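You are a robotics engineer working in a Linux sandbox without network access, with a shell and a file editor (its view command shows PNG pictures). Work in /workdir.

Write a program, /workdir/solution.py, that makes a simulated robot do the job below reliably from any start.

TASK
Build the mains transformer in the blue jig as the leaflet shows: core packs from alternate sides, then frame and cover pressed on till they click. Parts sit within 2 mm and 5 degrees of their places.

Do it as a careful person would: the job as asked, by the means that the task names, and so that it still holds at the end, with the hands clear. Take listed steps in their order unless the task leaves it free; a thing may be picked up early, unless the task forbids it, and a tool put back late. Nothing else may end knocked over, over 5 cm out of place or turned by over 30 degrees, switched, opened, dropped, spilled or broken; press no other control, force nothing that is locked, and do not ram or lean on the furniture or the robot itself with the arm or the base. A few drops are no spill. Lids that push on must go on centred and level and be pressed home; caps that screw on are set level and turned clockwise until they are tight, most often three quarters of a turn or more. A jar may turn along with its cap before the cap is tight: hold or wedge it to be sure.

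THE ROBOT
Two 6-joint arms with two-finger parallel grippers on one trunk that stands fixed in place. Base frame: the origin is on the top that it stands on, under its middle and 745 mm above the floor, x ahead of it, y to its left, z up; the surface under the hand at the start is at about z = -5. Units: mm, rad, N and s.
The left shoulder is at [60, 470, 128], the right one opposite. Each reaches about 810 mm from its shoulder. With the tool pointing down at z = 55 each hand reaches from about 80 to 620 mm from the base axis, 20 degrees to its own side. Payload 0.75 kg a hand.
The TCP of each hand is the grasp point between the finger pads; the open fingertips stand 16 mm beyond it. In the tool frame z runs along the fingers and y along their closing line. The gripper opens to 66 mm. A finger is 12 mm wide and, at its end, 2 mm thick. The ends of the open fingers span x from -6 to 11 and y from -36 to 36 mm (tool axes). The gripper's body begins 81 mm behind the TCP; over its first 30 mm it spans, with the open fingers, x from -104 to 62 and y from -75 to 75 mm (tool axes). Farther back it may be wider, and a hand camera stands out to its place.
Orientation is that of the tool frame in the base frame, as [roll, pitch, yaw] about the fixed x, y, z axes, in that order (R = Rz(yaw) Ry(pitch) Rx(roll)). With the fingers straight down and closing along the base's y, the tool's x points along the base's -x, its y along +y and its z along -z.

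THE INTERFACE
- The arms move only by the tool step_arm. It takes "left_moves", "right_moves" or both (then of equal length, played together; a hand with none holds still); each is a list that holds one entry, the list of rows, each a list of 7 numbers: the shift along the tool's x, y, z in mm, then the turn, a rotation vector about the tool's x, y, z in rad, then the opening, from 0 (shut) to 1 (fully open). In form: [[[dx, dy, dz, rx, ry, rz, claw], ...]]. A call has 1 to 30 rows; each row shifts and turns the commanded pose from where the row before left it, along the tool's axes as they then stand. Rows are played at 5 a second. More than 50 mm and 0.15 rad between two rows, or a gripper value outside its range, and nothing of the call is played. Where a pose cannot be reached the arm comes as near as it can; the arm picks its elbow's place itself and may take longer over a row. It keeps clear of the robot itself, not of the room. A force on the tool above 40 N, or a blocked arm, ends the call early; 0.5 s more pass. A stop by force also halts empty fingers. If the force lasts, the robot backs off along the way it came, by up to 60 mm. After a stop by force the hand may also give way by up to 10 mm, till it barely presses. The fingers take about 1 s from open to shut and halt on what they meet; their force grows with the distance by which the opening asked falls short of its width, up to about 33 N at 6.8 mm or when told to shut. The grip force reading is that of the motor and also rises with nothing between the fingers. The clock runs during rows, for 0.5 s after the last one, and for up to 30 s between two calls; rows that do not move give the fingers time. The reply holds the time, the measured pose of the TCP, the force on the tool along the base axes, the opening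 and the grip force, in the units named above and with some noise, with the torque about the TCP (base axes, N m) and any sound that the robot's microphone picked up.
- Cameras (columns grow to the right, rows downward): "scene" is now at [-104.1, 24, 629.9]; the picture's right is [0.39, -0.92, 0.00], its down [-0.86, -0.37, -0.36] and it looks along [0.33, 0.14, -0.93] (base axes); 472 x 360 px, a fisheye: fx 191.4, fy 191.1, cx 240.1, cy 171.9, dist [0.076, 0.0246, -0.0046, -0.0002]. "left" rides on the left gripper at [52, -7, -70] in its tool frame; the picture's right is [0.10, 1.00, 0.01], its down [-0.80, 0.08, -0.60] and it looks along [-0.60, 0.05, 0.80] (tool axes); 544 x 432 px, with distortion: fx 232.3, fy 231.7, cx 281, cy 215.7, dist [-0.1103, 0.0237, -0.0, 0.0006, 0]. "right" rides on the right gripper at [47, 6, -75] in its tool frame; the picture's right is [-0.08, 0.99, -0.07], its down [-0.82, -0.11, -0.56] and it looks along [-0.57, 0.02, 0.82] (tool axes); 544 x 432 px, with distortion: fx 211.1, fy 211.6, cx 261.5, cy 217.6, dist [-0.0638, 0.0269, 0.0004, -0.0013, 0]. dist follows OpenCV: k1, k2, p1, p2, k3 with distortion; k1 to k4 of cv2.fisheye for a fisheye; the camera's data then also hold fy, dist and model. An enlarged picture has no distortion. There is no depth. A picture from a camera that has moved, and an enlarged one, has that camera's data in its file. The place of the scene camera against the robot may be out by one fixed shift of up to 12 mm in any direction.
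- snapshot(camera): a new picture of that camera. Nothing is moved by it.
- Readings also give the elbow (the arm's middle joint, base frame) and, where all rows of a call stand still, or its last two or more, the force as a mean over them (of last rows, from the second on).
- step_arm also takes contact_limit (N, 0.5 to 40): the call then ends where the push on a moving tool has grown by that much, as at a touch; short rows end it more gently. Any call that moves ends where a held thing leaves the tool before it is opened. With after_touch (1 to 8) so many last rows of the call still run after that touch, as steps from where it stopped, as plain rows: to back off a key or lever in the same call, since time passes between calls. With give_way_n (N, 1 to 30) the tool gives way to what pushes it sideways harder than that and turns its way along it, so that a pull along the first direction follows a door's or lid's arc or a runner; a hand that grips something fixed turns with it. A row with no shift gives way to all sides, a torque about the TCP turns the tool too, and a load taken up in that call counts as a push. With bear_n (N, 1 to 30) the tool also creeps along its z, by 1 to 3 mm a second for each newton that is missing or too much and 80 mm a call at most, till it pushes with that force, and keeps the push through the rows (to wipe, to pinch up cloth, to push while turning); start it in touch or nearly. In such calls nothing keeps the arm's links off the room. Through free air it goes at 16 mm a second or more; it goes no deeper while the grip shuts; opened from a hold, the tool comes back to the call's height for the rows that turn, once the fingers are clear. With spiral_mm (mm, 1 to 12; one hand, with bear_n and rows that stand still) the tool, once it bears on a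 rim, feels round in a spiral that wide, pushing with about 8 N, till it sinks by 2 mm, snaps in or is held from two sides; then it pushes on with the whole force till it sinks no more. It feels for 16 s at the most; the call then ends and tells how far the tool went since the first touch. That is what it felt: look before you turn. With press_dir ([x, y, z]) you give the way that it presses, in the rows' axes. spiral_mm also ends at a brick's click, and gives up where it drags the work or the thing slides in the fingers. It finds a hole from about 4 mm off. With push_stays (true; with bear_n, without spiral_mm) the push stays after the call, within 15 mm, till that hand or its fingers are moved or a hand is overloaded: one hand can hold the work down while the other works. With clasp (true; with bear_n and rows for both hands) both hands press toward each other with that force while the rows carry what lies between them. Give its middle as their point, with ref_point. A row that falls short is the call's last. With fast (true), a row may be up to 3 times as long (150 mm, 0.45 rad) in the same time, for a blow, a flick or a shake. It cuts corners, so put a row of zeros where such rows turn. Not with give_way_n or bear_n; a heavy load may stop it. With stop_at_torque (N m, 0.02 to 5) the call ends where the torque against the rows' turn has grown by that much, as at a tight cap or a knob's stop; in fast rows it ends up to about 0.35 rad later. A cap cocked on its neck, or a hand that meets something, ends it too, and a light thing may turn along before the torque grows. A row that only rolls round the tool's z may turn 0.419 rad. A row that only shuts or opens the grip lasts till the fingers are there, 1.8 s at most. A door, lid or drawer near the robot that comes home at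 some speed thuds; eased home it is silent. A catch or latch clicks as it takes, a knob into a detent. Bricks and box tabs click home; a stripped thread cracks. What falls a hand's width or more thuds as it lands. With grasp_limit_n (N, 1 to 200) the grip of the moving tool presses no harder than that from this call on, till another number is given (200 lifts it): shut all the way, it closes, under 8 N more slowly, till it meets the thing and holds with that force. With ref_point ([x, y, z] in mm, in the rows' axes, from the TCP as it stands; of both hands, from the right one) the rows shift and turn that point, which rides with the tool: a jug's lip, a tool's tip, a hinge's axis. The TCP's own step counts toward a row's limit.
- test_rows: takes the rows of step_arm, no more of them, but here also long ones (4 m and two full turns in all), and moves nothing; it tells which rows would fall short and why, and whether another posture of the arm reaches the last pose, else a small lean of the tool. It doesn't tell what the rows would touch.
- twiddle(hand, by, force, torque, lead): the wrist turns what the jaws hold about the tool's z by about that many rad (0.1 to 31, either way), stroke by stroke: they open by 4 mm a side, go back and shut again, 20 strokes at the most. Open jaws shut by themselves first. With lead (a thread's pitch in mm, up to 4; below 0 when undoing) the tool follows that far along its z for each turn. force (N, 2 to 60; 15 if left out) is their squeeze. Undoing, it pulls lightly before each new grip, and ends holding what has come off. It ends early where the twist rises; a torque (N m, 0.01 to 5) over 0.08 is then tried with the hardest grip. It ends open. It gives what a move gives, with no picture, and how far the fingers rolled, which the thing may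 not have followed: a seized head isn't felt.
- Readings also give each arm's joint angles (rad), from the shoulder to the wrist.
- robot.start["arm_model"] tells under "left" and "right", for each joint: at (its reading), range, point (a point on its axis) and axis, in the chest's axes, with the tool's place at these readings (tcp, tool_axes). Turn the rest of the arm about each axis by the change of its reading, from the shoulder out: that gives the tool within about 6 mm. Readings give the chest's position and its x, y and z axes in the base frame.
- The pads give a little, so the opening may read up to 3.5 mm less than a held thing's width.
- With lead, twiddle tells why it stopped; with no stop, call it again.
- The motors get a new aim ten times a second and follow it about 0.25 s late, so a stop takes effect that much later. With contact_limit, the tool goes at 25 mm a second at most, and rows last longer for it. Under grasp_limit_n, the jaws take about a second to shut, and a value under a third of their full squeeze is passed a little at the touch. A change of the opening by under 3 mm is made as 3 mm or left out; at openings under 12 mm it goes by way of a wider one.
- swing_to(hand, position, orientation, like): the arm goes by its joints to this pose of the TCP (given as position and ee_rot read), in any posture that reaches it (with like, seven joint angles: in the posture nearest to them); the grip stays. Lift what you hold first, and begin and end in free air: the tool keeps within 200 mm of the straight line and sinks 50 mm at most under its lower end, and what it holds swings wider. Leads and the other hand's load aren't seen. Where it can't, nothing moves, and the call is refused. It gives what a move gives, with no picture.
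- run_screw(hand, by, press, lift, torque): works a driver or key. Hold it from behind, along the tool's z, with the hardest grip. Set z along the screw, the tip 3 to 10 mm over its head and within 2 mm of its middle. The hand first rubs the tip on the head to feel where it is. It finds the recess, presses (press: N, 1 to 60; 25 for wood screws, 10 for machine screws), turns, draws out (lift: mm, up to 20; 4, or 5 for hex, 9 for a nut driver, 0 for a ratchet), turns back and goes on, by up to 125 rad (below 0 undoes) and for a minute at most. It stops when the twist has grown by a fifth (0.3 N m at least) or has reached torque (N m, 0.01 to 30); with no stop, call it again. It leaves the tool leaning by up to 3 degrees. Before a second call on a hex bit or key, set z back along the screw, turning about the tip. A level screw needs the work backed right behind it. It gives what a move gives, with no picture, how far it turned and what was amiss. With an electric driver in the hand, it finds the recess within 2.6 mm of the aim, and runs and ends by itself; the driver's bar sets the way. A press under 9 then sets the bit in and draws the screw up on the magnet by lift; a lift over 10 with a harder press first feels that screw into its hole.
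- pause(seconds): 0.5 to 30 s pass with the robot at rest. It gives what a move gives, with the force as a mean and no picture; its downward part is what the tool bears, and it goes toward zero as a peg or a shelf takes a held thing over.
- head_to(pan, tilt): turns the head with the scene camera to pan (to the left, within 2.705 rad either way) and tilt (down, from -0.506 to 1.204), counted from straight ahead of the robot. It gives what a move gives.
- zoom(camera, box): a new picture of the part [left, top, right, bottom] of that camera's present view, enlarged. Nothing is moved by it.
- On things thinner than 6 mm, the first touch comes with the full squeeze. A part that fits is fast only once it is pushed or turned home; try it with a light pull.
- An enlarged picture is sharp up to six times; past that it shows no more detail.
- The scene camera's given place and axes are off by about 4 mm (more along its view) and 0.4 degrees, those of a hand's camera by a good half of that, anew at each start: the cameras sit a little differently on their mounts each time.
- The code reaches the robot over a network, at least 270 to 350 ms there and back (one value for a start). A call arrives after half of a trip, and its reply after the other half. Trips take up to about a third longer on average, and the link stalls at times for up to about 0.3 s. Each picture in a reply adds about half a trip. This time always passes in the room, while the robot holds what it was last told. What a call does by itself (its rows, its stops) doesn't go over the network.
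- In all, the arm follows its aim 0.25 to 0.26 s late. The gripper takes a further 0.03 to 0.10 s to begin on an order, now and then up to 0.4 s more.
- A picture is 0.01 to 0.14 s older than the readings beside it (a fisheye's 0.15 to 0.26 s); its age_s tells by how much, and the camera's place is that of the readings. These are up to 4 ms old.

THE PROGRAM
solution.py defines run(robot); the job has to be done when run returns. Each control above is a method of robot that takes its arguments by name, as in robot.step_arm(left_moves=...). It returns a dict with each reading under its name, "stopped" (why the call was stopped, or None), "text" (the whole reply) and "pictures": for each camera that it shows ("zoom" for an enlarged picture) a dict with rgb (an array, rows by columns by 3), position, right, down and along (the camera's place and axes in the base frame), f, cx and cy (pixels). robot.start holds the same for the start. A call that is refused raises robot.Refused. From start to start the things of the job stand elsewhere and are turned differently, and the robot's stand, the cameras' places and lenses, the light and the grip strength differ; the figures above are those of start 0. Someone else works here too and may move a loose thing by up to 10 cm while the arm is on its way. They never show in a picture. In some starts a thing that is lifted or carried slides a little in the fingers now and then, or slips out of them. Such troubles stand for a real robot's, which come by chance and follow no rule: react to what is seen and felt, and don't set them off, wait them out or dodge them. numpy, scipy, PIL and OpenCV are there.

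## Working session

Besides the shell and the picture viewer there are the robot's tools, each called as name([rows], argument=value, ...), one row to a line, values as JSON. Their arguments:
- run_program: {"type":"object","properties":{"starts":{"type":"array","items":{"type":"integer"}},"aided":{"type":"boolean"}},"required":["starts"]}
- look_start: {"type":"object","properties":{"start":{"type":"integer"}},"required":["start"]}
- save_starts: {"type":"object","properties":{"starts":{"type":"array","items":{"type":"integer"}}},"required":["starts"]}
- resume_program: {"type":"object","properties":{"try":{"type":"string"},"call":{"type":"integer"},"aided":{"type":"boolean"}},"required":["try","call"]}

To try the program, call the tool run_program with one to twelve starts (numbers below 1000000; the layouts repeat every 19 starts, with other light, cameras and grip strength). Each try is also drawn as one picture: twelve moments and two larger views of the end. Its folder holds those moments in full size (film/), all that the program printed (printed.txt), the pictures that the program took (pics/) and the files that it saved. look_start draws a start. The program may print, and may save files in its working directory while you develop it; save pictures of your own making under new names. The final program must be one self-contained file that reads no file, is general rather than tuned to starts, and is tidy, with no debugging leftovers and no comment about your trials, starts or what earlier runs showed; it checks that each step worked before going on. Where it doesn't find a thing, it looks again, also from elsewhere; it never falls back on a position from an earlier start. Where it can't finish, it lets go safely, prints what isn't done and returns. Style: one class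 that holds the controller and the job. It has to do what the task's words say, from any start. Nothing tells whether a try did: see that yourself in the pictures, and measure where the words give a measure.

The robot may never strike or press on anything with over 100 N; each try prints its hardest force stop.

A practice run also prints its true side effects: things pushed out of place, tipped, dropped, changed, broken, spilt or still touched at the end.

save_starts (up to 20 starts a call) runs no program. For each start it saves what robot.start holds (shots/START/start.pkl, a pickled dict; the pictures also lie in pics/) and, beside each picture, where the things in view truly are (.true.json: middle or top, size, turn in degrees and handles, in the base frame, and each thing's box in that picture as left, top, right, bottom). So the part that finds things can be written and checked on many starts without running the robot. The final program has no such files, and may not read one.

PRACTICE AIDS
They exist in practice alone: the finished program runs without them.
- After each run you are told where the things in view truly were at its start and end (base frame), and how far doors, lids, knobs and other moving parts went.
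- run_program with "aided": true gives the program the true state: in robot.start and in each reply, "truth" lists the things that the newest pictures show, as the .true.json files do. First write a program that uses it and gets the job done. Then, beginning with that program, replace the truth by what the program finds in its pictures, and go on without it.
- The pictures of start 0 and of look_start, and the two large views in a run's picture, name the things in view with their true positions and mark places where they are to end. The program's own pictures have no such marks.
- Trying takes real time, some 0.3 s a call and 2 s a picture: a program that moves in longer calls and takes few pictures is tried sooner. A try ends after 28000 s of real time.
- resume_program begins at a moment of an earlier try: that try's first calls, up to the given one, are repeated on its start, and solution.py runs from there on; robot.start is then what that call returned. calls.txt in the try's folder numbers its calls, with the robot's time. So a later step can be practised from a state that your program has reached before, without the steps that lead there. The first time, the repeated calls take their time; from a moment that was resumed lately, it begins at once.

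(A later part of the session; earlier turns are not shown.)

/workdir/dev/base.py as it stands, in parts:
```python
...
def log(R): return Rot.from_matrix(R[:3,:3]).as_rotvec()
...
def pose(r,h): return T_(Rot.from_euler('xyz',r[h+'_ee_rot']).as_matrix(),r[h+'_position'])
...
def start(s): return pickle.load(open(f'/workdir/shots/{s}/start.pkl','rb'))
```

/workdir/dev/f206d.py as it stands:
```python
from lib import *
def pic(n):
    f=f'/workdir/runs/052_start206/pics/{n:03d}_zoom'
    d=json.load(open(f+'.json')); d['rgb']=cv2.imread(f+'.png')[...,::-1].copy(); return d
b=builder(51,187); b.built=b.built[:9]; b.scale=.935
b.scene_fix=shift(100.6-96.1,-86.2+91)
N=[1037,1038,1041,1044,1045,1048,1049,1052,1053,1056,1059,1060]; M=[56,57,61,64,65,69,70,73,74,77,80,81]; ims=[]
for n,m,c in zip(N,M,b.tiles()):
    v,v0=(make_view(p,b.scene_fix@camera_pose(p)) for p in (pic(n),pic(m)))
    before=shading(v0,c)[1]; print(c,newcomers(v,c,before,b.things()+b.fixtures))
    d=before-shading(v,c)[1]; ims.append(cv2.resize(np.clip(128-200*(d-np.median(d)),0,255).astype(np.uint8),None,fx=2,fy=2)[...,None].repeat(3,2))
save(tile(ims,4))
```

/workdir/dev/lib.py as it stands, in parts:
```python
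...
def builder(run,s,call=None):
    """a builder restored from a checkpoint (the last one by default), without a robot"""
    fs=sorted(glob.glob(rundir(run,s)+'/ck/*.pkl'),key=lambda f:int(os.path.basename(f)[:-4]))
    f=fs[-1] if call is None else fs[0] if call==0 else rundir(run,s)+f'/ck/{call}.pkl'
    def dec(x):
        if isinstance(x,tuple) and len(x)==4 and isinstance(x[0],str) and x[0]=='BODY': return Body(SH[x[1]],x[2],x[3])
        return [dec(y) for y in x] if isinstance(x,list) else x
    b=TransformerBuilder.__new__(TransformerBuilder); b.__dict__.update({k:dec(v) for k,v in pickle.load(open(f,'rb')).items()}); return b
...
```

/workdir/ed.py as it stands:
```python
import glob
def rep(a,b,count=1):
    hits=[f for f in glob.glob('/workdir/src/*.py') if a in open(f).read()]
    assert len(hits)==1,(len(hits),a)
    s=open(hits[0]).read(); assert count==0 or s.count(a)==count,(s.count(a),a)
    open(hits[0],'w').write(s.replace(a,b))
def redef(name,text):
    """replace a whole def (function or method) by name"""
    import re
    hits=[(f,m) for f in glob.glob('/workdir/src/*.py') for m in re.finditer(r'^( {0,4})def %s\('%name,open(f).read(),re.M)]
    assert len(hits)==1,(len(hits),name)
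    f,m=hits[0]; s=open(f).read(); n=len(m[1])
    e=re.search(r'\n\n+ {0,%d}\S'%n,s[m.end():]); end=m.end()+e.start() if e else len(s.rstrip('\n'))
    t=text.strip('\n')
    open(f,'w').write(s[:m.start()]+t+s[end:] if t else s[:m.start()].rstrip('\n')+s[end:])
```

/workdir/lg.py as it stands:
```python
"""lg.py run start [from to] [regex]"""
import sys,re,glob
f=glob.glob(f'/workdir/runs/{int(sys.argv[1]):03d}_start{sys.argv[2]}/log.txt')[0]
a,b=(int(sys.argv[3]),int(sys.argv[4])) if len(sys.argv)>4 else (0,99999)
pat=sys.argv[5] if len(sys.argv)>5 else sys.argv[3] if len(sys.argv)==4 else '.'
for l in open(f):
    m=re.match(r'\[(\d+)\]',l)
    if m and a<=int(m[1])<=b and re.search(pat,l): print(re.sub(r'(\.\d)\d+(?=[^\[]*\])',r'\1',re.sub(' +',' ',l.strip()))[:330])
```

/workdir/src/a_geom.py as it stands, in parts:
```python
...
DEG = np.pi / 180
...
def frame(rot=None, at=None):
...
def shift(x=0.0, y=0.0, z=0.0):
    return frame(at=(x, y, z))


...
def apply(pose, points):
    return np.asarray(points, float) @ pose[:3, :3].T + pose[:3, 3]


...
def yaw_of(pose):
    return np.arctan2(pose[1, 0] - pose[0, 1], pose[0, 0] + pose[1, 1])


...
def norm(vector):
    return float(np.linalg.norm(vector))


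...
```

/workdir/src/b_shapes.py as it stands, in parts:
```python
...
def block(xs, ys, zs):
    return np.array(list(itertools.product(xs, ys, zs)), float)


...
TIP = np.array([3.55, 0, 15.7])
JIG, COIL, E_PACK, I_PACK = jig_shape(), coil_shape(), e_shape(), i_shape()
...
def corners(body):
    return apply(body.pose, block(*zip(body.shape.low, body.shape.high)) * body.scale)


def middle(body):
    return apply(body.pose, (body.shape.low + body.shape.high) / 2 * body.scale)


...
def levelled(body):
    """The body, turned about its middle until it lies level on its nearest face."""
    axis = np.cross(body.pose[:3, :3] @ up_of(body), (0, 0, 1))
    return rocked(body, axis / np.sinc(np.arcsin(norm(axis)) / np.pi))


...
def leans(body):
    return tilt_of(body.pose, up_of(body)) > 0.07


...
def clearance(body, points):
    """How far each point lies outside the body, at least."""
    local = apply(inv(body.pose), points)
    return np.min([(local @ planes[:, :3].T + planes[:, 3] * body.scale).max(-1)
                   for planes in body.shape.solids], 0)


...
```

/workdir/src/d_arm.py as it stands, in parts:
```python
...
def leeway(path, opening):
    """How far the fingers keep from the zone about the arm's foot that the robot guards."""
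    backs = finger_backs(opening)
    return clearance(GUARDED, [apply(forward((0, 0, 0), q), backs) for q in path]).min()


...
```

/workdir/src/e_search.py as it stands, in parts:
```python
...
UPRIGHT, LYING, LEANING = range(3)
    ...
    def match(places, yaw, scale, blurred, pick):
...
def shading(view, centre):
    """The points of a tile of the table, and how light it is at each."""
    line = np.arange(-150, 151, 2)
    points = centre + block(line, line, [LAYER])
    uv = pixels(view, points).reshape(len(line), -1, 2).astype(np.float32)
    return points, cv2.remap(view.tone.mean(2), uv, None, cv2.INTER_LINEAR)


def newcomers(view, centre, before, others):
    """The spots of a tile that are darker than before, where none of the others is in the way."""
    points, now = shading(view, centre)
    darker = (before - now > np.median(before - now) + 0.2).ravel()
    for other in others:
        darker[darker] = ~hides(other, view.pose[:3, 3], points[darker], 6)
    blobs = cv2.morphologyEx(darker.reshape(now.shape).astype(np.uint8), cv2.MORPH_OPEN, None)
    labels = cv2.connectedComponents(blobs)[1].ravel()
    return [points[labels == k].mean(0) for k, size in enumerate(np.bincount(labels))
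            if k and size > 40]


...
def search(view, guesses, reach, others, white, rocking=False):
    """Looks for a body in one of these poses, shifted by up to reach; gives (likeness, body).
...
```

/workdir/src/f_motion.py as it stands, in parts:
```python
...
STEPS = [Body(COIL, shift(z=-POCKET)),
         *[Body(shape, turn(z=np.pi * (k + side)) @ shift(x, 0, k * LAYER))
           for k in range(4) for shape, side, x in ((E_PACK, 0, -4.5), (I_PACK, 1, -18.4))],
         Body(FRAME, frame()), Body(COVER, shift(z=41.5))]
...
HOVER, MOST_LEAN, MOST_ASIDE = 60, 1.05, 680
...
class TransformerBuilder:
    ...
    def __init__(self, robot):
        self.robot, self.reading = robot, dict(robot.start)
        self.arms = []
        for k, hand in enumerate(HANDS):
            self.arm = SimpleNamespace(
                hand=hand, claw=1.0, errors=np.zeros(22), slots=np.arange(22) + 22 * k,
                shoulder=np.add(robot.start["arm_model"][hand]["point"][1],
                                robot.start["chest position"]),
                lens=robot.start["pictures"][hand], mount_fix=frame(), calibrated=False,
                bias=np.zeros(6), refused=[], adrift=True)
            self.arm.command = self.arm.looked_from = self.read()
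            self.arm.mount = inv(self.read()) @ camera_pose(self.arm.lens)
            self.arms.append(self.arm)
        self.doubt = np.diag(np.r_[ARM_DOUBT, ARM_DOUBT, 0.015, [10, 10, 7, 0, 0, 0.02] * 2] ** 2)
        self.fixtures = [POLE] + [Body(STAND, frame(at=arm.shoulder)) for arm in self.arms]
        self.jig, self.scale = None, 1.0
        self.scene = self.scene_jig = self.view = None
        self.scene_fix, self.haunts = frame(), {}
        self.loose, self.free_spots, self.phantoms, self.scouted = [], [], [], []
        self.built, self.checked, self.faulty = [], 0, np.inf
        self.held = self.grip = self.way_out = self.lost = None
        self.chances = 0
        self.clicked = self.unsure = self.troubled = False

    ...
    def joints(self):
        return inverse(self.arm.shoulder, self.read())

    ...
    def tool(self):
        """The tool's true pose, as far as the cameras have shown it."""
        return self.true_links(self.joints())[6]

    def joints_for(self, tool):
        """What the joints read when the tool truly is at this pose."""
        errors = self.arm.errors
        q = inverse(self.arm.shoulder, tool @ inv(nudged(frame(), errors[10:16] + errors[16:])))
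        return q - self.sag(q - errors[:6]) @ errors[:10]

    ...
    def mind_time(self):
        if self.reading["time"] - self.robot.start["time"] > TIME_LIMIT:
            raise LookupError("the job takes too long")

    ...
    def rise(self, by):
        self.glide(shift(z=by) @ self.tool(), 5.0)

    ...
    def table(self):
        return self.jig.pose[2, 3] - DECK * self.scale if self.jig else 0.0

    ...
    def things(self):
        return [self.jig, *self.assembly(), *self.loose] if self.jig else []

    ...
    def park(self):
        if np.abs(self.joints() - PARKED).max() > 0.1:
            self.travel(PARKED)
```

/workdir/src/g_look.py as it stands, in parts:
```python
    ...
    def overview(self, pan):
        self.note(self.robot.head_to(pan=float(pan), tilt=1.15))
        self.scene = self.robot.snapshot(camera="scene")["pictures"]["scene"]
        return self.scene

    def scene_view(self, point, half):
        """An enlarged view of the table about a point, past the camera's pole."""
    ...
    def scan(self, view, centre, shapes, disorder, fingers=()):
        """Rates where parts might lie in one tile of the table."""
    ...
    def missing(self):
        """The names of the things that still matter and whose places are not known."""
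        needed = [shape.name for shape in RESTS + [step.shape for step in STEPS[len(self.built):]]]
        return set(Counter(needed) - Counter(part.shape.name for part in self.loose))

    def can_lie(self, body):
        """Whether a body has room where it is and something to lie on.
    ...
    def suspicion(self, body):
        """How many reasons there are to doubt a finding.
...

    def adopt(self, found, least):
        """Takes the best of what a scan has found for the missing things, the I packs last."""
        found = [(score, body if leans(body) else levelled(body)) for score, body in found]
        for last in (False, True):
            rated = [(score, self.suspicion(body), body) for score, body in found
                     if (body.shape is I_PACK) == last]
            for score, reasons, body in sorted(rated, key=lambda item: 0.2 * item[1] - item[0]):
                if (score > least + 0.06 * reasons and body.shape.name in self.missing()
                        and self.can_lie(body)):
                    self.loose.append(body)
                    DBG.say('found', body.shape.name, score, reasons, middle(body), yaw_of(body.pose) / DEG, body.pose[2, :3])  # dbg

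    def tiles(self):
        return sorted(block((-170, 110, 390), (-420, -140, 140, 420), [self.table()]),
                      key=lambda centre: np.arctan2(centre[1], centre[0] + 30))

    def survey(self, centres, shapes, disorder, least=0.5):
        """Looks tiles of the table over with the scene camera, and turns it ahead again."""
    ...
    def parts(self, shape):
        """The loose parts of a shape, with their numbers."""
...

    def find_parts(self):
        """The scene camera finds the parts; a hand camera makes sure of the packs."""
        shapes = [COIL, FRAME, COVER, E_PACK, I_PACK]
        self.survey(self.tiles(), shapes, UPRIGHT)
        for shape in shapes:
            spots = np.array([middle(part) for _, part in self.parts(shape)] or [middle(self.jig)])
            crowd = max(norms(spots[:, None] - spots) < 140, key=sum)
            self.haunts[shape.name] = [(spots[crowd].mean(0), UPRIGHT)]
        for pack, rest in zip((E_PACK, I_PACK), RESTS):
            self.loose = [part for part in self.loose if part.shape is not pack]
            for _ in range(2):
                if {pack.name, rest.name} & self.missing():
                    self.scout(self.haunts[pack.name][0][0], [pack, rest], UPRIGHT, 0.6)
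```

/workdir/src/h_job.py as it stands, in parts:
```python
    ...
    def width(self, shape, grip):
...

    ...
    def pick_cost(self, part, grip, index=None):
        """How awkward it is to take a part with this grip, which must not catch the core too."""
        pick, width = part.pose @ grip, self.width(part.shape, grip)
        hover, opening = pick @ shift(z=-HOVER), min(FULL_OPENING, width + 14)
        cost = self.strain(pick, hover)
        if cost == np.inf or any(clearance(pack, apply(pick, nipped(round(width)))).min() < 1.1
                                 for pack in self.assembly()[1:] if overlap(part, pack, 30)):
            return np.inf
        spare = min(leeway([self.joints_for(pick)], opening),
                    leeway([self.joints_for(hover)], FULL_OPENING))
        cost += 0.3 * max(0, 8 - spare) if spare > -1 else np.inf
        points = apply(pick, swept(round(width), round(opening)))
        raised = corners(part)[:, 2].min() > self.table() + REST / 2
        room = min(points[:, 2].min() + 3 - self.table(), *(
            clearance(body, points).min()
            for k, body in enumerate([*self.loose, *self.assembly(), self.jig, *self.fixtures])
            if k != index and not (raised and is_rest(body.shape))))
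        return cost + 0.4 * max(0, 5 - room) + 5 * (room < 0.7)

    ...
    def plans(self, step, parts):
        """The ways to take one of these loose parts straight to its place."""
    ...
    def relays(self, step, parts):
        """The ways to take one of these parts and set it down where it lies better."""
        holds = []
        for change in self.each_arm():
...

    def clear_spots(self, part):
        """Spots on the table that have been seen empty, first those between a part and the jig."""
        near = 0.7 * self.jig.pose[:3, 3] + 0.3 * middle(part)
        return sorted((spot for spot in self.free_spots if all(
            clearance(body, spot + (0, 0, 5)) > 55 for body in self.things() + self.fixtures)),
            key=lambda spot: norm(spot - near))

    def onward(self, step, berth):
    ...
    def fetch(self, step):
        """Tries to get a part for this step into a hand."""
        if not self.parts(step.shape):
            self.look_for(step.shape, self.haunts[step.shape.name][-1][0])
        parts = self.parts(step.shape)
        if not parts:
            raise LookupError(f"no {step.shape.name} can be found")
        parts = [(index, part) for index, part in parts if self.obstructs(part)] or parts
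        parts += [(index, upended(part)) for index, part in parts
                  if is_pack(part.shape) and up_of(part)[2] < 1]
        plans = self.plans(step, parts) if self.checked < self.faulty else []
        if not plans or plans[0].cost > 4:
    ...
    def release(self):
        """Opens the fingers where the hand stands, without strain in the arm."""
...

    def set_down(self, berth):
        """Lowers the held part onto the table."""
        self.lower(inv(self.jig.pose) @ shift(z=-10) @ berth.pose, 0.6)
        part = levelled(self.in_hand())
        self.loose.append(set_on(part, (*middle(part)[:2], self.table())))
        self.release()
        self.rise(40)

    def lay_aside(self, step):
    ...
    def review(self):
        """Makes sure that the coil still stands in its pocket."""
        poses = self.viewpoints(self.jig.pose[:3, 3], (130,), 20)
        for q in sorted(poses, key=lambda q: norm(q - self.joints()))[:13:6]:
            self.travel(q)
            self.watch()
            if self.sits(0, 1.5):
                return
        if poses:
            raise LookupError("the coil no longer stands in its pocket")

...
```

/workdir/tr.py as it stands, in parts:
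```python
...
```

View /workdir/pics/m.png

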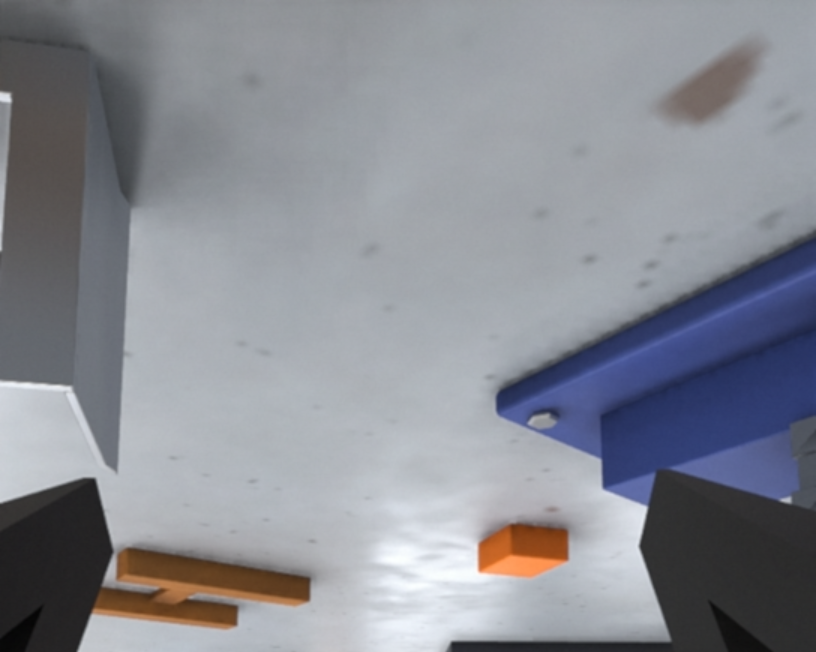

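```bash
cd /workdir && cat > /tmp/e.py <<'EOF'
from ed import *
rep('''    darker = (before - now > np.median(before - now) + 0.2).ravel()
''','''    bare = np.minimum(before, np.percentile(before, 85)) - np.median(before - now)
    darker = (now < bare - 0.2).ravel()
''')
rep('''        self.scene_fix, self.haunts = frame(), {}
''','''        self.scene_fix, self.haunts, self.first_looks, self.changes = frame(), {}, [], []
''')
redef('adopt','''
    def adopt(self, found, least):
        """Takes the best of what a scan has found for the missing things, the I packs last.

        A finding counts for more where something has newly appeared on the table.
        """
        found = [(score + 0.15 * any(norm((middle(body) - new)[:2]) < 30 for new in self.changes),
                  body if leans(body) else levelled(body)) for score, body in found]
        for last in (False, True):
            rated = [(score, self.suspicion(body), body) for score, body in found
                     if (body.shape is I_PACK) == last]
            for score, reasons, body in sorted(rated, key=lambda item: 0.2 * item[1] - item[0]):
                if (score > least + 0.06 * reasons and body.shape.name in self.missing()
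                        and self.can_lie(body)):
                    self.loose.append(body)
                    DBG.say('found', body.shape.name, score, reasons, middle(body), yaw_of(body.pose) / DEG, body.pose[2, :3])  # dbg
''')
redef('survey','''
    def tile_views(self, centres):
        """Views of tiles of the table by the scene camera, which is then turned ahead again."""
        self.park()
        views = [(self.scene_view(centre, 180), centre) for centre in centres]
        self.overview(0.0)
        return views

    def survey(self, centres, shapes, disorder, least=0.5):
        """Looks tiles of the table over for parts; gives the views."""
        views = self.tile_views(centres)
        self.adopt([item for view in views for item in self.scan(*view, shapes, disorder)], least)
        return views

    def find_changes(self):
        """Finds the spots where something unknown has come onto the table since the start."""
        centres, shades = zip(*self.first_looks)
        self.changes = [spot for view, before in zip(self.tile_views(centres), shades)
                        for spot in newcomers(*view, before, self.things() + self.fixtures)]
        DBG.say('changes', self.changes)  # dbg
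        return self.changes
''')
redef('look_for','''
    def looks(self, shape, near):
        """Where and how to look for a part, one way after the other.

        First about a spot, then at what is new on the table and where such parts have lain or
        fallen, and everywhere if no other part of its shape is left.
        """
        haunts = self.haunts[shape.name][::-1]
        yield self.scout, near, haunts[0][1], 0.75
        yield self.survey, [near], UPRIGHT, 0.8
        for spot in nearest_first(self.find_changes(), near)[:3]:
            yield self.scout, spot, haunts[0][1], 0.75
        for least, haunt in itertools.product((0.65, 0.6), haunts):
            yield self.scout, *haunt, least
        if not self.parts(shape):
            yield self.survey, self.tiles(), LYING, 0.65
            grid = block(range(-200, 601, 160), range(-480, 481, 160), [self.table()])
            for centre in (*self.changes[:5], near, *nearest_first(grid, haunts[0][0])):
                yield self.scout, centre, LEANING, 0.65

    def look_for(self, shape, spot):
        """Looks for a part, beginning about a spot, until none of its shape is missing."""
        looks = self.looks(shape, np.array([*spot[:2], self.table()]))
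        while shape.name in self.missing() and (way := next(looks, None)):
            look, where, disorder, least = way
            self.mind_time()
            look(where, [shape], disorder, least)
        self.changes = []
''')
rep('''        self.survey(self.tiles(), shapes, UPRIGHT)
''','''        self.first_looks = [(centre, shading(view, centre)[1])
                            for view, centre in self.survey(self.tiles(), shapes, UPRIGHT)]
''')
rep('''        return sorted((spot for spot in self.free_spots if all(
            clearance(body, spot + (0, 0, 5)) > 55 for body in self.things() + self.fixtures)),
            key=lambda spot: norm(spot - near))
''','''        return nearest_first((spot for spot in self.free_spots if all(
            clearance(body, spot + (0, 0, 5)) > 55 for body in bodies)), near)
''')
rep('''        near = 0.7 * self.jig.pose[:3, 3] + 0.3 * middle(part)
''','''        near = 0.7 * self.jig.pose[:3, 3] + 0.3 * middle(part)
        bodies = self.things() + self.fixtures
''')
rep('''        for q in sorted(poses, key=lambda q: norm(q - self.joints()))[:13:6]:
''','''        for q in nearest_first(poses, self.joints())[:13:6]:
''')
rep('''        self.release()
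        self.rise(40)
''','''        self.release()
        self.rise(35 + max(5, corners(part)[:, 2].max() - apply(self.tool(), TIP)[2]))
''')
EOF
PYTHONPATH=/workdir python /tmp/e.py; sed -n 55,102p src/a_geom.py; python --version
```

```text
def apply(pose, points):
    return np.asarray(points, float) @ pose[:3, :3].T + pose[:3, 3]


def gap(a, b):
    """Shift and rotation vector that lead from pose a to b, in the outer axes."""
    return np.r_[b[:3, 3] - a[:3, 3], rotvec(b[:3, :3] @ a[:3, :3].T)]


def nudged(pose, step):
    """The pose after a shift and a turn about its own origin, in the outer axes."""
    return frame(turn(*step[3:6])[:3, :3] @ pose[:3, :3], pose[:3, 3] + step[:3])


def yaw_of(pose):
    return np.arctan2(pose[1, 0] - pose[0, 1], pose[0, 0] + pose[1, 1])


def tilt_of(pose, axis=(0, 0, 1)):
    """How far an axis of the pose leans from the vertical."""
    return np.arccos(np.clip(pose[2, :3] @ axis, -1, 1))


def lean_of(tool):
    return tilt_of(tool, (0, 0, -1))


def flat(x, y, z, yaw):
    return shift(x, y, z) @ turn(z=yaw)


def norm(vector):
    return float(np.linalg.norm(vector))


def norms(vectors):
    return np.linalg.norm(vectors, axis=-1)


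def between(a, b, share):
    return nudged(a, gap(a, b) * share)


def cheapest(plans):
    """The plans that can be carried out, the best first."""
    return sorted((plan for plan in plans if plan.cost < np.inf), key=lambda plan: plan.cost)
Python 3.13.15
```

```bash
cd /workdir && cat > /tmp/e.py <<'EOF'
from ed import *
rep('''        if not self.parts(shape):
            yield self.survey, self.tiles(), LYING, 0.65
            grid = block(range(-200, 601, 160), range(-480, 481, 160), [self.table()])
            for centre in (*self.changes[:5], near, *nearest_first(grid, haunts[0][0])):
                yield self.scout, centre, LEANING, 0.65
''','''        grid = block(range(-200, 601, 160), range(-480, 481, 160), [self.table()])
        wide = [(self.survey, self.tiles(), LYING, 0.65)]
        wide += [(self.scout, centre, LEANING, 0.65)
                 for centre in (*self.changes[:5], near, *nearest_first(grid, haunts[0][0]))]
        yield from itertools.takewhile(lambda _: not self.parts(shape), wide)
''')
rep('''def cheapest(plans):
''','''def nearest_first(points, origin):
    return sorted(points, key=lambda point: norm(point - origin))


def cheapest(plans):
''')
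EOF
PYTHONPATH=/workdir python /tmp/e.py
cat > dev/spare.py <<'EOF'
from lib import *
for f in sorted(glob.glob('/workdir/runs/0[45][0-9]_start*/log.txt')):
    run,s=re.search(r'(\d+)_start(\d+)',f).groups()
    if int(run)<44: continue
    last=None
    for l in open(f):
        m=re.match(r'\[(\d+)\] CHECKPOINT (coil|E pack|I pack|frame|cover)',l)
        if m: last=int(m[1])
        m=re.match(r'\[(\d+)\] plan (\S+) (\w+) \[ *(\S+) +(\S+)',l)
        if m and int(m[1])==last and abs(float(m[5]))>275 and -60<float(m[4])<230:
            try:
                b=builder(run,s,last); st=STEPS[b.checked]; P=b.plans(st,b.parts(st.shape))
            except Exception as e: continue
            def sp(p):
                b.arm=p.arm; pick=p.part.pose@p.grip
                return round(p.cost,1),round(leeway([b.joints_for(pick)],min(66,b.width(st.shape,p.grip)+14))),round(leeway([b.joints_for(pick@shift(z=-HOVER))],66))
            if P and min(sp(P[0])[1:])<14:
                R=b.relays(st,b.parts(st.shape))
                print(run,s,last,st.shape.name,[tuple(map(float,sp(p))) for p in P[:3]],'relay',[tuple(map(float,sp(p))) for p in R[:1]],flush=True)
EOF
timeout 500 python dev/spare.py
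```

```text
044 115 345 E pack [(2.5, 9.0, 23.0), (2.5, 9.0, 23.0), (2.9, 13.0, 24.0)] relay [(5.7, 9.0, 23.0)]
044 116 81 coil [(4.2, 2.0, 25.0)] relay [(3.7, 10.0, 28.0)]
044 118 172 E pack [(2.0, 10.0, 21.0), (2.0, 82.0, 81.0), (2.3, 12.0, 22.0)] relay [(4.6, 10.0, 21.0)]
044 122 551 frame [(0.0, 9.0, 20.0), (0.0, 10.0, 21.0), (0.3, 13.0, 26.0)] relay [(2.0, 10.0, 21.0)]
045 125 305 E pack [(0.1, 12.0, 23.0), (0.4, 23.0, 36.0), (0.5, 19.0, 24.0)] relay [(2.4, 13.0, 23.0)]
045 127 407 E pack [(1.5, 9.0, 26.0), (2.5, 3.0, 19.0), (3.0, 1.0, 14.0)] relay [(4.7, 35.0, 30.0)]
045 129 350 E pack [(5.9, 1.0, 15.0), (6.9, 0.0, 16.0)] relay [(4.4, 30.0, 34.0)]
045 134 278 E pack [(2.5, 9.0, 23.0), (2.5, 9.0, 22.0), (2.9, 13.0, 23.0)] relay [(5.3, 8.0, 22.0)]
045 134 371 E pack [(0.5, 11.0, 25.0), (0.6, 7.0, 22.0), (0.7, 10.0, 22.0)] relay [(3.2, 9.0, 23.0)]
045 135 78 coil [(3.8, 0.0, 21.0)] relay [(3.4, 11.0, 27.0)]
045 135 82 coil [(3.2, 6.0, 28.0)] relay [(3.7, 11.0, 28.0)]
046 137 143 E pack [(0.0, 11.0, 22.0), (0.3, 13.0, 21.0), (0.3, 8.0, 20.0)] relay [(2.2, 11.0, 22.0)]
046 141 894 frame [(0.3, 7.0, 18.0), (0.3, 13.0, 28.0), (0.5, 6.0, 18.0)] relay [(2.1, 9.0, 22.0)]
046 142 202 I pack [(2.2, 9.0, 22.0), (2.2, 19.0, 29.0), (2.2, 43.0, 43.0)] relay [(4.2, 17.0, 28.0)]
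046 144 524 E pack [(2.3, 8.0, 23.0), (2.4, 95.0, 94.0), (2.5, 17.0, 32.0)] relay [(3.4, 13.0, 23.0)]
046 144 682 I pack [(0.3, 10.0, 24.0), (0.3, 13.0, 23.0), (0.5, 19.0, 30.0)] relay [(2.2, 15.0, 25.0)]
047 146 510 E pack [(1.5, 11.0, 27.0), (1.9, 5.0, 18.0), (2.2, 3.0, 16.0)] relay [(4.3, 8.0, 20.0)]
047 148 387 E pack [(11.0, 3.0, 19.0), (11.6, 1.0, 15.0), (12.6, 0.0, 16.0)] relay [(4.8, 30.0, 33.0)]
047 153 345 E pack [(2.3, 11.0, 24.0), (2.3, 8.0, 22.0), (2.7, 14.0, 25.0)] relay [(5.2, 10.0, 24.0)]
047 153 484 E pack [(0.7, 8.0, 22.0), (0.8, 7.0, 21.0), (1.0, 6.0, 21.0)] relay [(3.2, 8.0, 21.0)]
047 154 704 frame [(0.2, 9.0, 22.0), (0.9, 9.0, 22.0), (1.1, 13.0, 34.0)] relay [(2.0, 9.0, 22.0)]
047 156 118 E pack [(0.2, 11.0, 23.0), (0.2, 95.0, 95.0), (0.2, 89.0, 88.0)] relay [(2.2, 11.0, 22.0)]
049 160 878 frame [(0.0, 11.0, 22.0), (0.0, 13.0, 23.0), (0.3, 10.0, 19.0)] relay [(2.0, 13.0, 23.0)]
049 163 385 E pack [(0.3, 12.0, 24.0), (0.5, 22.0, 35.0), (0.7, 18.0, 24.0)] relay [(2.3, 12.0, 24.0)]
049 165 516 E pack [(1.5, 10.0, 27.0), (2.1, 5.0, 17.0), (2.6, 3.0, 15.0)] relay [(5.5, 7.0, 19.0)]
050 167 380 E pack [(5.8, 1.0, 14.0), (6.9, -1.0, 16.0)] relay [(4.5, 30.0, 33.0)]
050 170 682 cover [(3.2, 4.0, 5.0)] relay [(3.9, 5.0, 6.0)]
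050 172 370 E pack [(2.2, 9.0, 22.0), (2.3, 10.0, 22.0), (2.7, 14.0, 23.0)] relay [(5.4, 8.0, 22.0)]
050 172 494 E pack [(0.5, 11.0, 25.0), (0.6, 7.0, 22.0), (0.7, 10.0, 22.0)] relay [(3.3, 9.0, 22.0)]
050 173 86 coil [(1.7, 6.0, 26.0), (1.9, 13.0, 35.0), (2.3, 3.0, 15.0)] relay [(2.9, 11.0, 28.0)]
050 173 90 coil [(2.2, 8.0, 31.0)] relay [(3.7, 10.0, 27.0)]
050 175 233 E pack [(2.2, 10.0, 21.0), (2.2, 101.0, 100.0), (2.5, 111.0, 120.0)] relay [(4.9, 10.0, 21.0)]
051 179 887 frame [(0.0, 12.0, 23.0), (0.0, 14.0, 24.0), (0.3, 10.0, 20.0)] relay [(2.0, 14.0, 24.0)]
051 180 192 I pack [(2.2, 9.0, 23.0), (2.2, 20.0, 28.0), (2.2, 44.0, 44.0)] relay [(4.3, 18.0, 28.0)]
051 184 446 E pack [(1.5, 10.0, 26.0), (2.2, 4.0, 18.0), (2.5, 2.0, 15.0)] relay [(4.1, 36.0, 30.0)]
051 186 399 E pack [(5.7, 2.0, 15.0), (6.6, 0.0, 16.0)] relay [(4.8, 30.0, 34.0)]
051 189 769 cover [(3.4, 4.0, 3.0), (4.3, 1.0, 2.0)] relay [(4.7, 6.0, 6.0)]
051 189 787 cover [(3.3, -1.0, 2.0), (3.5, -1.0, 2.0), (3.6, 2.0, 2.0)] relay [(3.7, 10.0, 9.0)]
051 189 799 cover [(3.6, 3.0, 3.0)] relay [(4.2, 6.0, 5.0)]
```

```bash
cd /workdir && cat > /tmp/e.py <<'EOF'
from ed import *
rep('cost += 0.3 * max(0, 8 - spare)','cost += 0.6 * max(0, 8 - spare)')
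EOF
grep -c "0.6 \* max(0, 8 - spare)" src/h_job.py || PYTHONPATH=/workdir python /tmp/e.py; diff -r old/src14 src | head -220; for d in runs/04[3-9]_start* runs/050_start*; do n=$(grep -c "left the tool\|slipped" $d/printed.txt); h=$(grep -c head_to $d/calls.txt); if [ $h -gt 13 ]; then echo $d slips $n heads $h $(tail -1 $d/calls.txt | cut -d' ' -f2) $(tail -1 $d/printed.txt | cut -c1-30); fi; done
```

```text
0
diff -r old/src14/a_geom.py src/a_geom.py
99a100,103
> def nearest_first(points, origin):
>     return sorted(points, key=lambda point: norm(point - origin))
> 
> 
diff -r old/src14/e_search.py src/e_search.py
169a170,190
> def shading(view, centre):
>     """The points of a tile of the table, and how light it is at each."""
>     line = np.arange(-150, 151, 2)
>     points = centre + block(line, line, [LAYER])
>     uv = pixels(view, points).reshape(len(line), -1, 2).astype(np.float32)
>     return points, cv2.remap(view.tone.mean(2), uv, None, cv2.INTER_LINEAR)
> 
> 
> def newcomers(view, centre, before, others):
>     """The spots of a tile that are darker than before, where none of the others is in the way."""
>     points, now = shading(view, centre)
>     bare = np.minimum(before, np.percentile(before, 85)) - np.median(before - now)
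>     darker = (now < bare - 0.2).ravel()
>     for other in others:
>         darker[darker] = ~hides(other, view.pose[:3, 3], points[darker], 6)
>     blobs = cv2.morphologyEx(darker.reshape(now.shape).astype(np.uint8), cv2.MORPH_OPEN, None)
>     labels = cv2.connectedComponents(blobs)[1].ravel()
>     return [points[labels == k].mean(0) for k, size in enumerate(np.bincount(labels))
>             if k and size > 40]
> 
> 
diff -r old/src14/f_motion.py src/f_motion.py
64c64
<         self.scene_fix, self.haunts = frame(), {}
---
>         self.scene_fix, self.haunts, self.first_looks, self.changes = frame(), {}, [], []
diff -r old/src14/g_look.py src/g_look.py
308,309c308,313
<         """Takes the best of what a scan has found for the missing things, the I packs last."""
<         found = [(score, body if leans(body) else levelled(body)) for score, body in found]
---
>         """Takes the best of what a scan has found for the missing things, the I packs last.
> 
>         A finding counts for more where something has newly appeared on the table.
>         """
>         found = [(score + 0.15 * any(norm((middle(body) - new)[:2]) < 30 for new in self.changes),
>                   body if leans(body) else levelled(body)) for score, body in found]
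323,324c327,328
<     def survey(self, centres, shapes, disorder, least=0.5):
<         """Looks tiles of the table over with the scene camera, and turns it ahead again."""
---
>     def tile_views(self, centres):
>         """Views of tiles of the table by the scene camera, which is then turned ahead again."""
326,327c330
<         self.adopt([item for centre in centres for item in self.scan(
<             self.scene_view(centre, 180), centre, shapes, disorder)], least)
---
>         views = [(self.scene_view(centre, 180), centre) for centre in centres]
328a332,346
>         return views
> 
>     def survey(self, centres, shapes, disorder, least=0.5):
>         """Looks tiles of the table over for parts; gives the views."""
>         views = self.tile_views(centres)
>         self.adopt([item for view in views for item in self.scan(*view, shapes, disorder)], least)
>         return views
> 
>     def find_changes(self):
>         """Finds the spots where something unknown has come onto the table since the start."""
>         centres, shades = zip(*self.first_looks)
>         self.changes = [spot for view, before in zip(self.tile_views(centres), shades)
>                         for spot in newcomers(*view, before, self.things() + self.fixtures)]
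>         DBG.say('changes', self.changes)  # dbg
>         return self.changes
357,358c375,376
<     def look_for(self, shape, spot):
<         """Looks for a part about a spot, then where such parts have lain or fallen.
---
>     def looks(self, shape, near):
>         """Where and how to look for a part, one way after the other.
360c378,379
<         If no other part of its shape is left, it looks everywhere.
---
>         First about a spot, then at what is new on the table and where such parts have lain or
>         fallen, and everywhere if no other part of its shape is left.
362,366c381,388
<         near, haunts = np.array([*spot[:2], self.table()]), self.haunts[shape.name][::-1]
<         close = [(self.scout, near, haunts[0][1], 0.75), (self.survey, [near], UPRIGHT, 0.8)]
<         close += [(self.scout, *haunt, least) for least in (0.65, 0.6) for haunt in haunts]
<         grid = sorted(block(range(-200, 601, 160), range(-480, 481, 160), [self.table()]),
<                       key=lambda centre: norm(centre - near))
---
>         haunts = self.haunts[shape.name][::-1]
>         yield self.scout, near, haunts[0][1], 0.75
>         yield self.survey, [near], UPRIGHT, 0.8
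>         for spot in nearest_first(self.find_changes(), near)[:3]:
>             yield self.scout, spot, haunts[0][1], 0.75
>         for least, haunt in itertools.product((0.65, 0.6), haunts):
>             yield self.scout, *haunt, least
>         grid = block(range(-200, 601, 160), range(-480, 481, 160), [self.table()])
368,371c390,398
<         wide += [(self.scout, centre, LEANING, 0.65) for centre in (near, *grid)]
<         for k, (look, where, how, least) in enumerate(close + wide):
<             if shape.name not in self.missing() or (k >= len(close) and self.parts(shape)):
<                 return
---
>         wide += [(self.scout, centre, LEANING, 0.65)
>                  for centre in (*self.changes[:5], near, *nearest_first(grid, haunts[0][0]))]
>         yield from itertools.takewhile(lambda _: not self.parts(shape), wide)
> 
>     def look_for(self, shape, spot):
>         """Looks for a part, beginning about a spot, until none of its shape is missing."""
>         looks = self.looks(shape, np.array([*spot[:2], self.table()]))
>         while shape.name in self.missing() and (way := next(looks, None)):
>             look, where, disorder, least = way
373c400,401
<             look(where, [shape], how, least)
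---
>             look(where, [shape], disorder, least)
>         self.changes = []
382c410,411
<         self.survey(self.tiles(), shapes, UPRIGHT)
---
>         self.first_looks = [(centre, shading(view, centre)[1])
>                             for view, centre in self.survey(self.tiles(), shapes, UPRIGHT)]
diff -r old/src14/h_job.py src/h_job.py
60c60
<         cost += 0.3 * max(0, 8 - spare) if spare > -1 else np.inf
---
>         cost += 0.6 * max(0, 8 - spare) if spare > -1 else np.inf
102,104c102,104
<         return sorted((spot for spot in self.free_spots if all(
<             clearance(body, spot + (0, 0, 5)) > 55 for body in self.things() + self.fixtures)),
<             key=lambda spot: norm(spot - near))
---
>         bodies = self.things() + self.fixtures
>         return nearest_first((spot for spot in self.free_spots if all(
>             clearance(body, spot + (0, 0, 5)) > 55 for body in bodies)), near)
288c288
<         self.rise(40)
---
>         self.rise(35 + max(5, corners(part)[:, 2].max() - apply(self.tool(), TIP)[2]))
498c498
<         for q in sorted(poses, key=lambda q: norm(q - self.joints()))[:13:6]:
---
>         for q in nearest_first(poses, self.joints())[:13:6]:
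runs/043_start101 slips 1 heads 46 2336.3 The transformer is built; the
runs/043_start103 slips 0 heads 20 1609.6 The transformer is built; the
runs/045_start124 slips 0 heads 54 4169.2 The transformer is built; the
runs/045_start125 slips 0 heads 50 3139.3 Stopped, as the coil no longer
runs/045_start126 slips 0 heads 31 2687.5 Stopped, as the coil no longer
runs/045_start128 slips 0 heads 41 2715.3 Stopped, as the coil no longer
runs/045_start129 slips 0 heads 59 3502.8 Stopped, as too many tries hav
runs/045_start130 slips 0 heads 17 1649.2 Stopped, as the coil no longer
runs/045_start131 slips 1 heads 47 4199.6 Stopped, as the coil no longer
runs/045_start132 slips 0 heads 15 1329.4 Stopped, as the coil no longer
runs/045_start133 slips 0 heads 37 2810.7 Stopped, as the coil no longer
runs/045_start134 slips 0 heads 30 2067.3 Stopped, as the coil no longer
runs/045_start135 slips 2 heads 30 3097.4 Stopped, as the coil no longer
runs/046_start136 slips 2 heads 152 6436.5 Stopped, as too many tries hav
runs/046_start137 slips 1 heads 75 3919.1 The transformer is built; the
runs/046_start139 slips 0 heads 79 3217.4 The transformer is built; the
runs/046_start140 slips 1 heads 25 5704.6 The transformer is built; the
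runs/046_start141 slips 1 heads 15 2041.5 The transformer is built; the
runs/046_start144 slips 0 heads 18 2202.0 The transformer is built; the
runs/046_start145 slips 1 heads 32 2745.2 The transformer is built; the
runs/049_start158 slips 0 heads 56 1853.5 The transformer is built; the
runs/049_start159 slips 0 heads 65 2688.8 Stopped, as too many tries hav
runs/049_start160 slips 2 heads 35 2180.9 The transformer is built; the
runs/049_start167 slips 1 heads 46 2716.0 Stopped, as no coil can be fou
runs/050_start177 slips 1 heads 14 1459.1 The transformer is built; the
runs/050_start178 slips 3 heads 20 2480.8 The transformer is built; thegrep: runs/050_start174/calls.txt: No such file or directory
bash: [: -gt: unary operator expected
```

```bash
cd /workdir && python dev/f206d.py | grep array; python tr.py 51 193 578 1500 'plan|closed' | cut -c1-150 | head -90
```

```text
[ 110.   -140.     -9.37] [array([ 250.95, -138.76,   -1.37])]
[ 390.   -140.     -9.37] [array([ 293.32, -141.95,   -1.37])]
[110.   140.    -9.37] [array([162.49,  85.34,  -1.37])]
[578] pinched 53.832 [0.1 0.3 0.3]
[583] plan 4.885 left [190.4 42.4 41.0] [ 1. -0. -0.] 55 [145. 175. -6.9]
[604] closed 55.000 56.176 30.000 [ 0.3 -0. -0.4]
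[614] plan 3.591 left [178.7 21.0 41.1] [-1. 0. -0.] 61 [285. 175. -6.9]
[629] closed 55.400 56.176 29.900 [ 0.0 0.5 -0.8 ]
[655] found I pack 0.682 0 [169.1 10.6 47.8] 59.072 [0.0 0.2 0.9]
[656] plan 3.606 left [168.4 11.3 43.8] [ 1. -0. -0.] 59 [ 66.1 113.8 -6.6]
[664] found I pack 0.853 0 [163.7 5.2 29.5] -121.535 [-0.1 0.0 0.9]
[665] plan 4.925 left [164.2 5.5 25.4] [-1. 0. 0.1] 26 [ 66.1 113.8 -6.6]
[682] found I pack 0.784 0 [167.2 46.9 46.7] -32.608 [-0. 0.3 0.9]
[683] plan 4.508 left [167.9 48.1 42.8] [-0. -0.9 0.3 ] 51 [ 66.1 113.8 -6.6]
[699] found I pack 0.675 0 [212.2 38.1 60.2] -114.979 [-0.0 0.3 0.9]
[700] plan 3.756 left [213.7 37.6 56.4] [ 0.9 -0. 0.3 ] 65 [ 66.1 113.8 -6.6]
[717] found I pack 0.838 1 [162.3 5.7 30.8 ] -121.984 [ 0. -0. 1.]
[718] plan 2.171 left [162.3 5.7 26.6] [-0.9 0. -0.3] 6 None
[735] found I pack 0.859 3 [54.8 24.2 6.4] -51.143 [0.0 0.6 0.7]
[736] plan 0.149 left [145.9 175.1 -6.6] [-1. 0. -0.] 40 None
[749] closed 55.000 56.175 30.100 [ 0.1 -1.3 -0.0]
[793] pinched 46.714 [-0.2 1.1 0.7]
[801] coil t0 e-16:-4/-0 s-16:-33/4t90 s-16:19/-0 e-8:5/-1 s-8:-18/-1
[806] plan 0.198 left [284.9 174.7 -6.6] [-1. 0. -0.] 33 None
[819] closed 55.400 56.178 29.600 [-0.8 -0.3 -0.2]
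[874] coil t0 e-16:-4/-0 s-16:-33/4t90 e-8:5/-1 s-8:-19/-1 e0:-4/-0
[874] plan 0.584 right [ 134.2 -237.3 6.5] [-1. 0. -0.] 12 None
[886] closed 55.000 56.185 30.300 [0.1 0.4 0.3]
[922] coil t0 e-16:-4/-0 s-16:-33/4t90 s-16:19/-0 e-8:5/-1 s-8:-19/-1 e0:-5/-1 s0:19/-0
[951] pinched 63.341 [-0.0 -2.3 -7.8]
[964] pinched 53.825 [0.4 0.4 0.2]
[988] pinched 63.342 [-0.4 -2.5 -7.7 ]
[1005] pinched 53.826 [-0.1 0.2 0.3]
[1027] pinched 52.288 [ 1.8 2.9 -0.2]
[1039] pinched 53.824 [0.0 0.8 1.8]
[1044] plan 1.501 left [499.8 220.6 5.3] [-0.9 0. 0.3] 15 None
[1059] closed 55.700 56.185 30.100 [-0.2 1.9 0.6]
[1105] coil t0 e-16:-5/1 s-16:-29/8t90 e-8:4/0 s-8:-20/0 e0:-7/-0 s0:18/0 e9:4/1
[1105] plan 12.689 left [57.0 25.6 3.2] [-0. -0.4 0.8] 16 [ 63.2 110.9 21.4]
[1122] found I pack 0.719 1 [172.9 7.0 55.8 ] -119.770 [-0.0 0.1 0.9]
[1123] plan 5.086 left [173.5 6.9 51.6] [-0.9 0. 0.3 ] 49 [317.2 3.1 -6.5]
[1207] found I pack 0.940 3 [ 46.6 -35.5 4.2] -148.655 [-0.2 0.5 0.8]
[1208] plan 12.779 right [ 48.5 -36.9 0.8] [-0. -0.4 0.8] 11 [272.2 -53.8 21.5]
[1226] found I pack 0.806 2 [175.0 6.7 72.8] 60.049 [-0.0 0.6 0.7]
[1227] plan 5.058 left [172.5 8.0 69.7] [ 0. 0.9 -0.3 ] 41 [317.2 3.1 -6.5]
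[1261] found I pack 0.723 1 [187.5 41.0 71.7] 60.678 [0.1 0.2 0.9]
[1262] plan 2.990 left [187.0 42.0 67.7] [ 0.9 -0. -0.2 ] 62 [317.2 3.1 -6.5]
[1288] found I pack 0.782 3 [174.1 8.0 58.5] 60.234 [-0.1 0.2 0.9]
[1289] plan 3.929 left [173.0 7.8 54.5] [-0.9 0. -0.3 ] 50 [317.2 3.1 -6.5]
[1316] found I pack 0.603 0 [165.6 94.1 20.0] -34.707 [-0.1 0.6 0.7]
[1317] plan 6.109 left [166.6 96.9 17.0] [-0. -0.8 0.4] 36 [ 66.1 113.8 -6.6]
[1340] found I pack 0.684 0 [ 75.2 -232.4 11.8] 41.227 [-0. -0. 1.]
[1341] plan 0.000 right [ 75.2 -232.4 7.6] [-1. 0. -0.] 20 None
[1359] found I pack 0.912 3 [59.9 -0.9 7.2] -102.880 [-0.0 0.6 0.7]
[1360] plan 12.675 left [62.5 -1.3 4.0] [ 0. 0.4 -0.8] 15 [ 63.2 110.9 21.4]
[1390] found I pack 0.684 1 [140.2 37.7 83.6] 55.016 [-0.0 0.7 0.6]
[1391] plan 5.375 left [137.4 39.3 80.9] [ 0. 0.9 -0.3 ] 63 [ 66.1 113.8 -6.6]
[1408] found I pack 0.666 0 [89.3 18.2 34.8] -102.115 [0.1 0.6 0.7]
[1409] plan 5.556 left [91.8 17.1 31.7] [-0. -0.8 0.5] 37 [ 66.1 113.8 -6.6]
[1490] found I pack 0.927 3 [21.0 57.8 4.9] -48.305 [-0.2 0.5 0.8]
[1491] plan 12.839 left [22.1 59.9 1.5] [ 0. 0.4 -0.8] 16 [140.8 175. 21.1]
```

```bash
cd /workdir && python tr.py 51 185 640 1245 'plan|closed' | cut -c1-150 | head -80; grep TRUE runs/051_start193/log.txt | tail -1; grep TRUE runs/051_start185/log.txt | tail -1
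```

```text
[648] plan 4.350 right [ 26.4 -123.8 53.6 ] [ 1. -0. -0.] 40 [ 215. -245. -1.5]
[659] closed 54.300 55.329 32.900 [0.0 0.5 0.3]
[676] plan 3.898 right [ 40.6 -105.3 53.2] [ 1. -0. -0.] 53 [ 285. -175. -1.5]
[691] closed 54.500 55.339 33.300 [-0.1 0.7 0.1]
[728] found I pack 0.704 0 [ 45.8 -91.0 74.0] -126.167 [0.0 0.7 0.6]
[729] plan 5.698 right [ 48.2 -92.9 71.3] [-0. -0.8 0.5] 53 [ 154.2 -128.7 -1.5]
[748] found I pack 0.873 0 [ 56.2 -88.4 34.6] 51.176 [0.0 0.0 1. ]
[749] plan 5.717 right [ 56.3 -88.1 30.5] [-0.9 0. 0.3] 23 [ 154.2 -128.7 -1.5]
[784] plan 0.412 right [ 215.8 -244.7 -1.4] [-1. 0. -0.] 14 None
[796] closed 54.300 55.338 32.900 [-0.2 0.4 -0.4]
[824] coil t0 s-16:-27/1t90 s-16:-19/-0 e-8:-5/-0 s-8:19/0 e0:4/-1 s0:-19/-1
[839] pinched 52.496 [-1.6 -1.7 -0.3]
[860] pinched 52.298 [-2.0 -1.2 -0.8 ]
[883] pinched 52.293 [-1.7 -1.3 -0.6]
[895] pinched 53.758 [-0.3 0.0 -0.2 ]
[905] plan 0.238 right [ 284.5 -174.8 -1.5] [-1. 0. -0.] 30 None
[915] closed 54.500 55.350 32.500 [0.8 0.9 1.4]
[964] coil t0 s-16:-26/2t90 s-16:-18/0 e-8:-4/-0 s-8:19/1 e0:6/-0 s0:-17/-0 e9:-5/-0
[978] found I pack 0.749 0 [ 27.1 -122.2 68.6] 51.198 [-0.1 0.2 0.9]
[979] plan 4.031 right [ 25.8 -122.0 64.7] [-1. 0. -0.1] 41 [ 154.2 -128.7 -1.5]
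[1001] found I pack 0.846 0 [106.5 -83.1 -11.6] 141.505 [ 0.1 -0.0 0.9]
[1023] found I pack 0.709 0 [200.1 130.8 2.5] 46.779 [ 0. -0. 1.]
[1024] MISHAP no hand can take the I pack
[1024] plan 1.414 left [200.1 130.8 -1.5] [-0.9 0. 0.3] 12 None
[1041] closed 53.000 55.335 33.000 [ 0.2 0.0 -0.1 ]
[1092] MISHAP the I pack would not go home
[1158] MISHAP the I pack would not go home
[1173] plan 0.319 right [ 348.8 -105.0 -1.4] [-1. 0. -0.] 22 None
[1202] found I pack 0.908 1 [ 58.3 -85.5 35.9 ] 52.402 [0. 0. 1.]
[1203] plan 0.928 right [ 58.3 -85.5 31.8 ] [-0.9 0. -0.2 ] 9 None
[1227] found I pack 0.719 1 [ 51.7 -92.7 58.8] 51.985 [-0.2 0.0 0.9]
[1228] plan 10.034 left [ 51.0 -93.4 54.8] [ 0.7 -0. -0.7] 19 [ 285. -175. -1.5]
[1235] plan 10.854 left [ 50.3 -91.8 54.6] [ 0.6 -0. -0.7] 18 [ 285. -175. -1.5]
[1239] plan 14.551 left [ 50.1 -91.7 54.4] [ 0.7 -0. -0.6] 18 [ 154.2 -128.7 -1.5]
[1245] MISHAP a pose was out of reach
[1105] TRUE ma 186,25,45 y60 t0 | e- 187,29,54 y-121 t0 | st 165,4,29 y153 t90 | e- 183,19,45 y61 t0 | e- 188,29,37 y-121 t0 | st 176,8,37 y-121 t0 | e- 183,21,29 y59 t0 | st 195,41,45 y-120 t0
[964] TRUE ma 35,-107,49 y-127 t0 | e- 37,-104,41 y-127 t0 | st 24,-123,41 y53 t0 | e- 31,-112,49 y53 t0 | st 52,-87,33 y143 t90 | e- 38,-103,58 y-127 t0 | st 46,-93,33 y-127 t0 | st 45,-93,49 y53 t0
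```

```bash
cd /workdir && python lg.py 51 193 665 676 | cut -c1-140; python lg.py 51 193 718 730 | cut -c1-140; echo; python lg.py 51 185 749 760 | cut -c1-140;  python lg.py 51 185 1203 1215 | cut -c1-140
```

```text
[665] CHECKPOINT I pack robot time 1537.200 real 1738.314
[665] plan 4.925 left [164.2 5.5 25.4] [-1. 0. 0.1] 26 [ 66.1 113.8 -6.6]
[669] V179 match I pack 0.906 [ 1.1 1.6 0.1 13.2 -5.4 0.5]
[673] V180 scan 0.794
[718] CHECKPOINT I pack robot time 1857.100 real 2358.968
[718] plan 2.171 left [162.3 5.7 26.6] [-0.9 0. -0.3] 6 None
[722] V191 match I pack 0.536 [ 1.2 -0.6 -1.3 0.0 0.0 -0.1]
[726] V192 scan 0.923
[730] V193 scan 0.605

[749] CHECKPOINT I pack robot time 1692.900 real 2055.342
[749] plan 5.717 right [ 56.3 -88.1 30.5] [-0.9 0. 0.3] 23 [ 154.2 -128.7 -1.5]
[753] V222 match I pack 0.977 [-1.3 -1.2 -0.5 -4.7 4.2 1.8]
[757] V223 scan 0.756
[1203] CHECKPOINT I pack robot time 3012.600 real 3751.120
[1203] plan 0.928 right [ 58.3 -85.5 31.8 ] [-0.9 0. -0.2 ] 9 None
[1207] V329 match I pack 0.685 [ 4.9 2.0 6.6 0.5 -0.1 0.5 ]
[1207] V330 match I pack 0.694 [ 0.0 0.0 0.1 0.1 -0.0 -0.0]
[1207] V331 match I pack 0.629 [ 1.1 0.7 1.8 -0.1 0.1 -0.1 ]
[1211] V332 match I pack 0.700 [-2.7 2.5 -1.6 0.1 -0.3 -0.1]
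[1215] V333 scan 0.733
```

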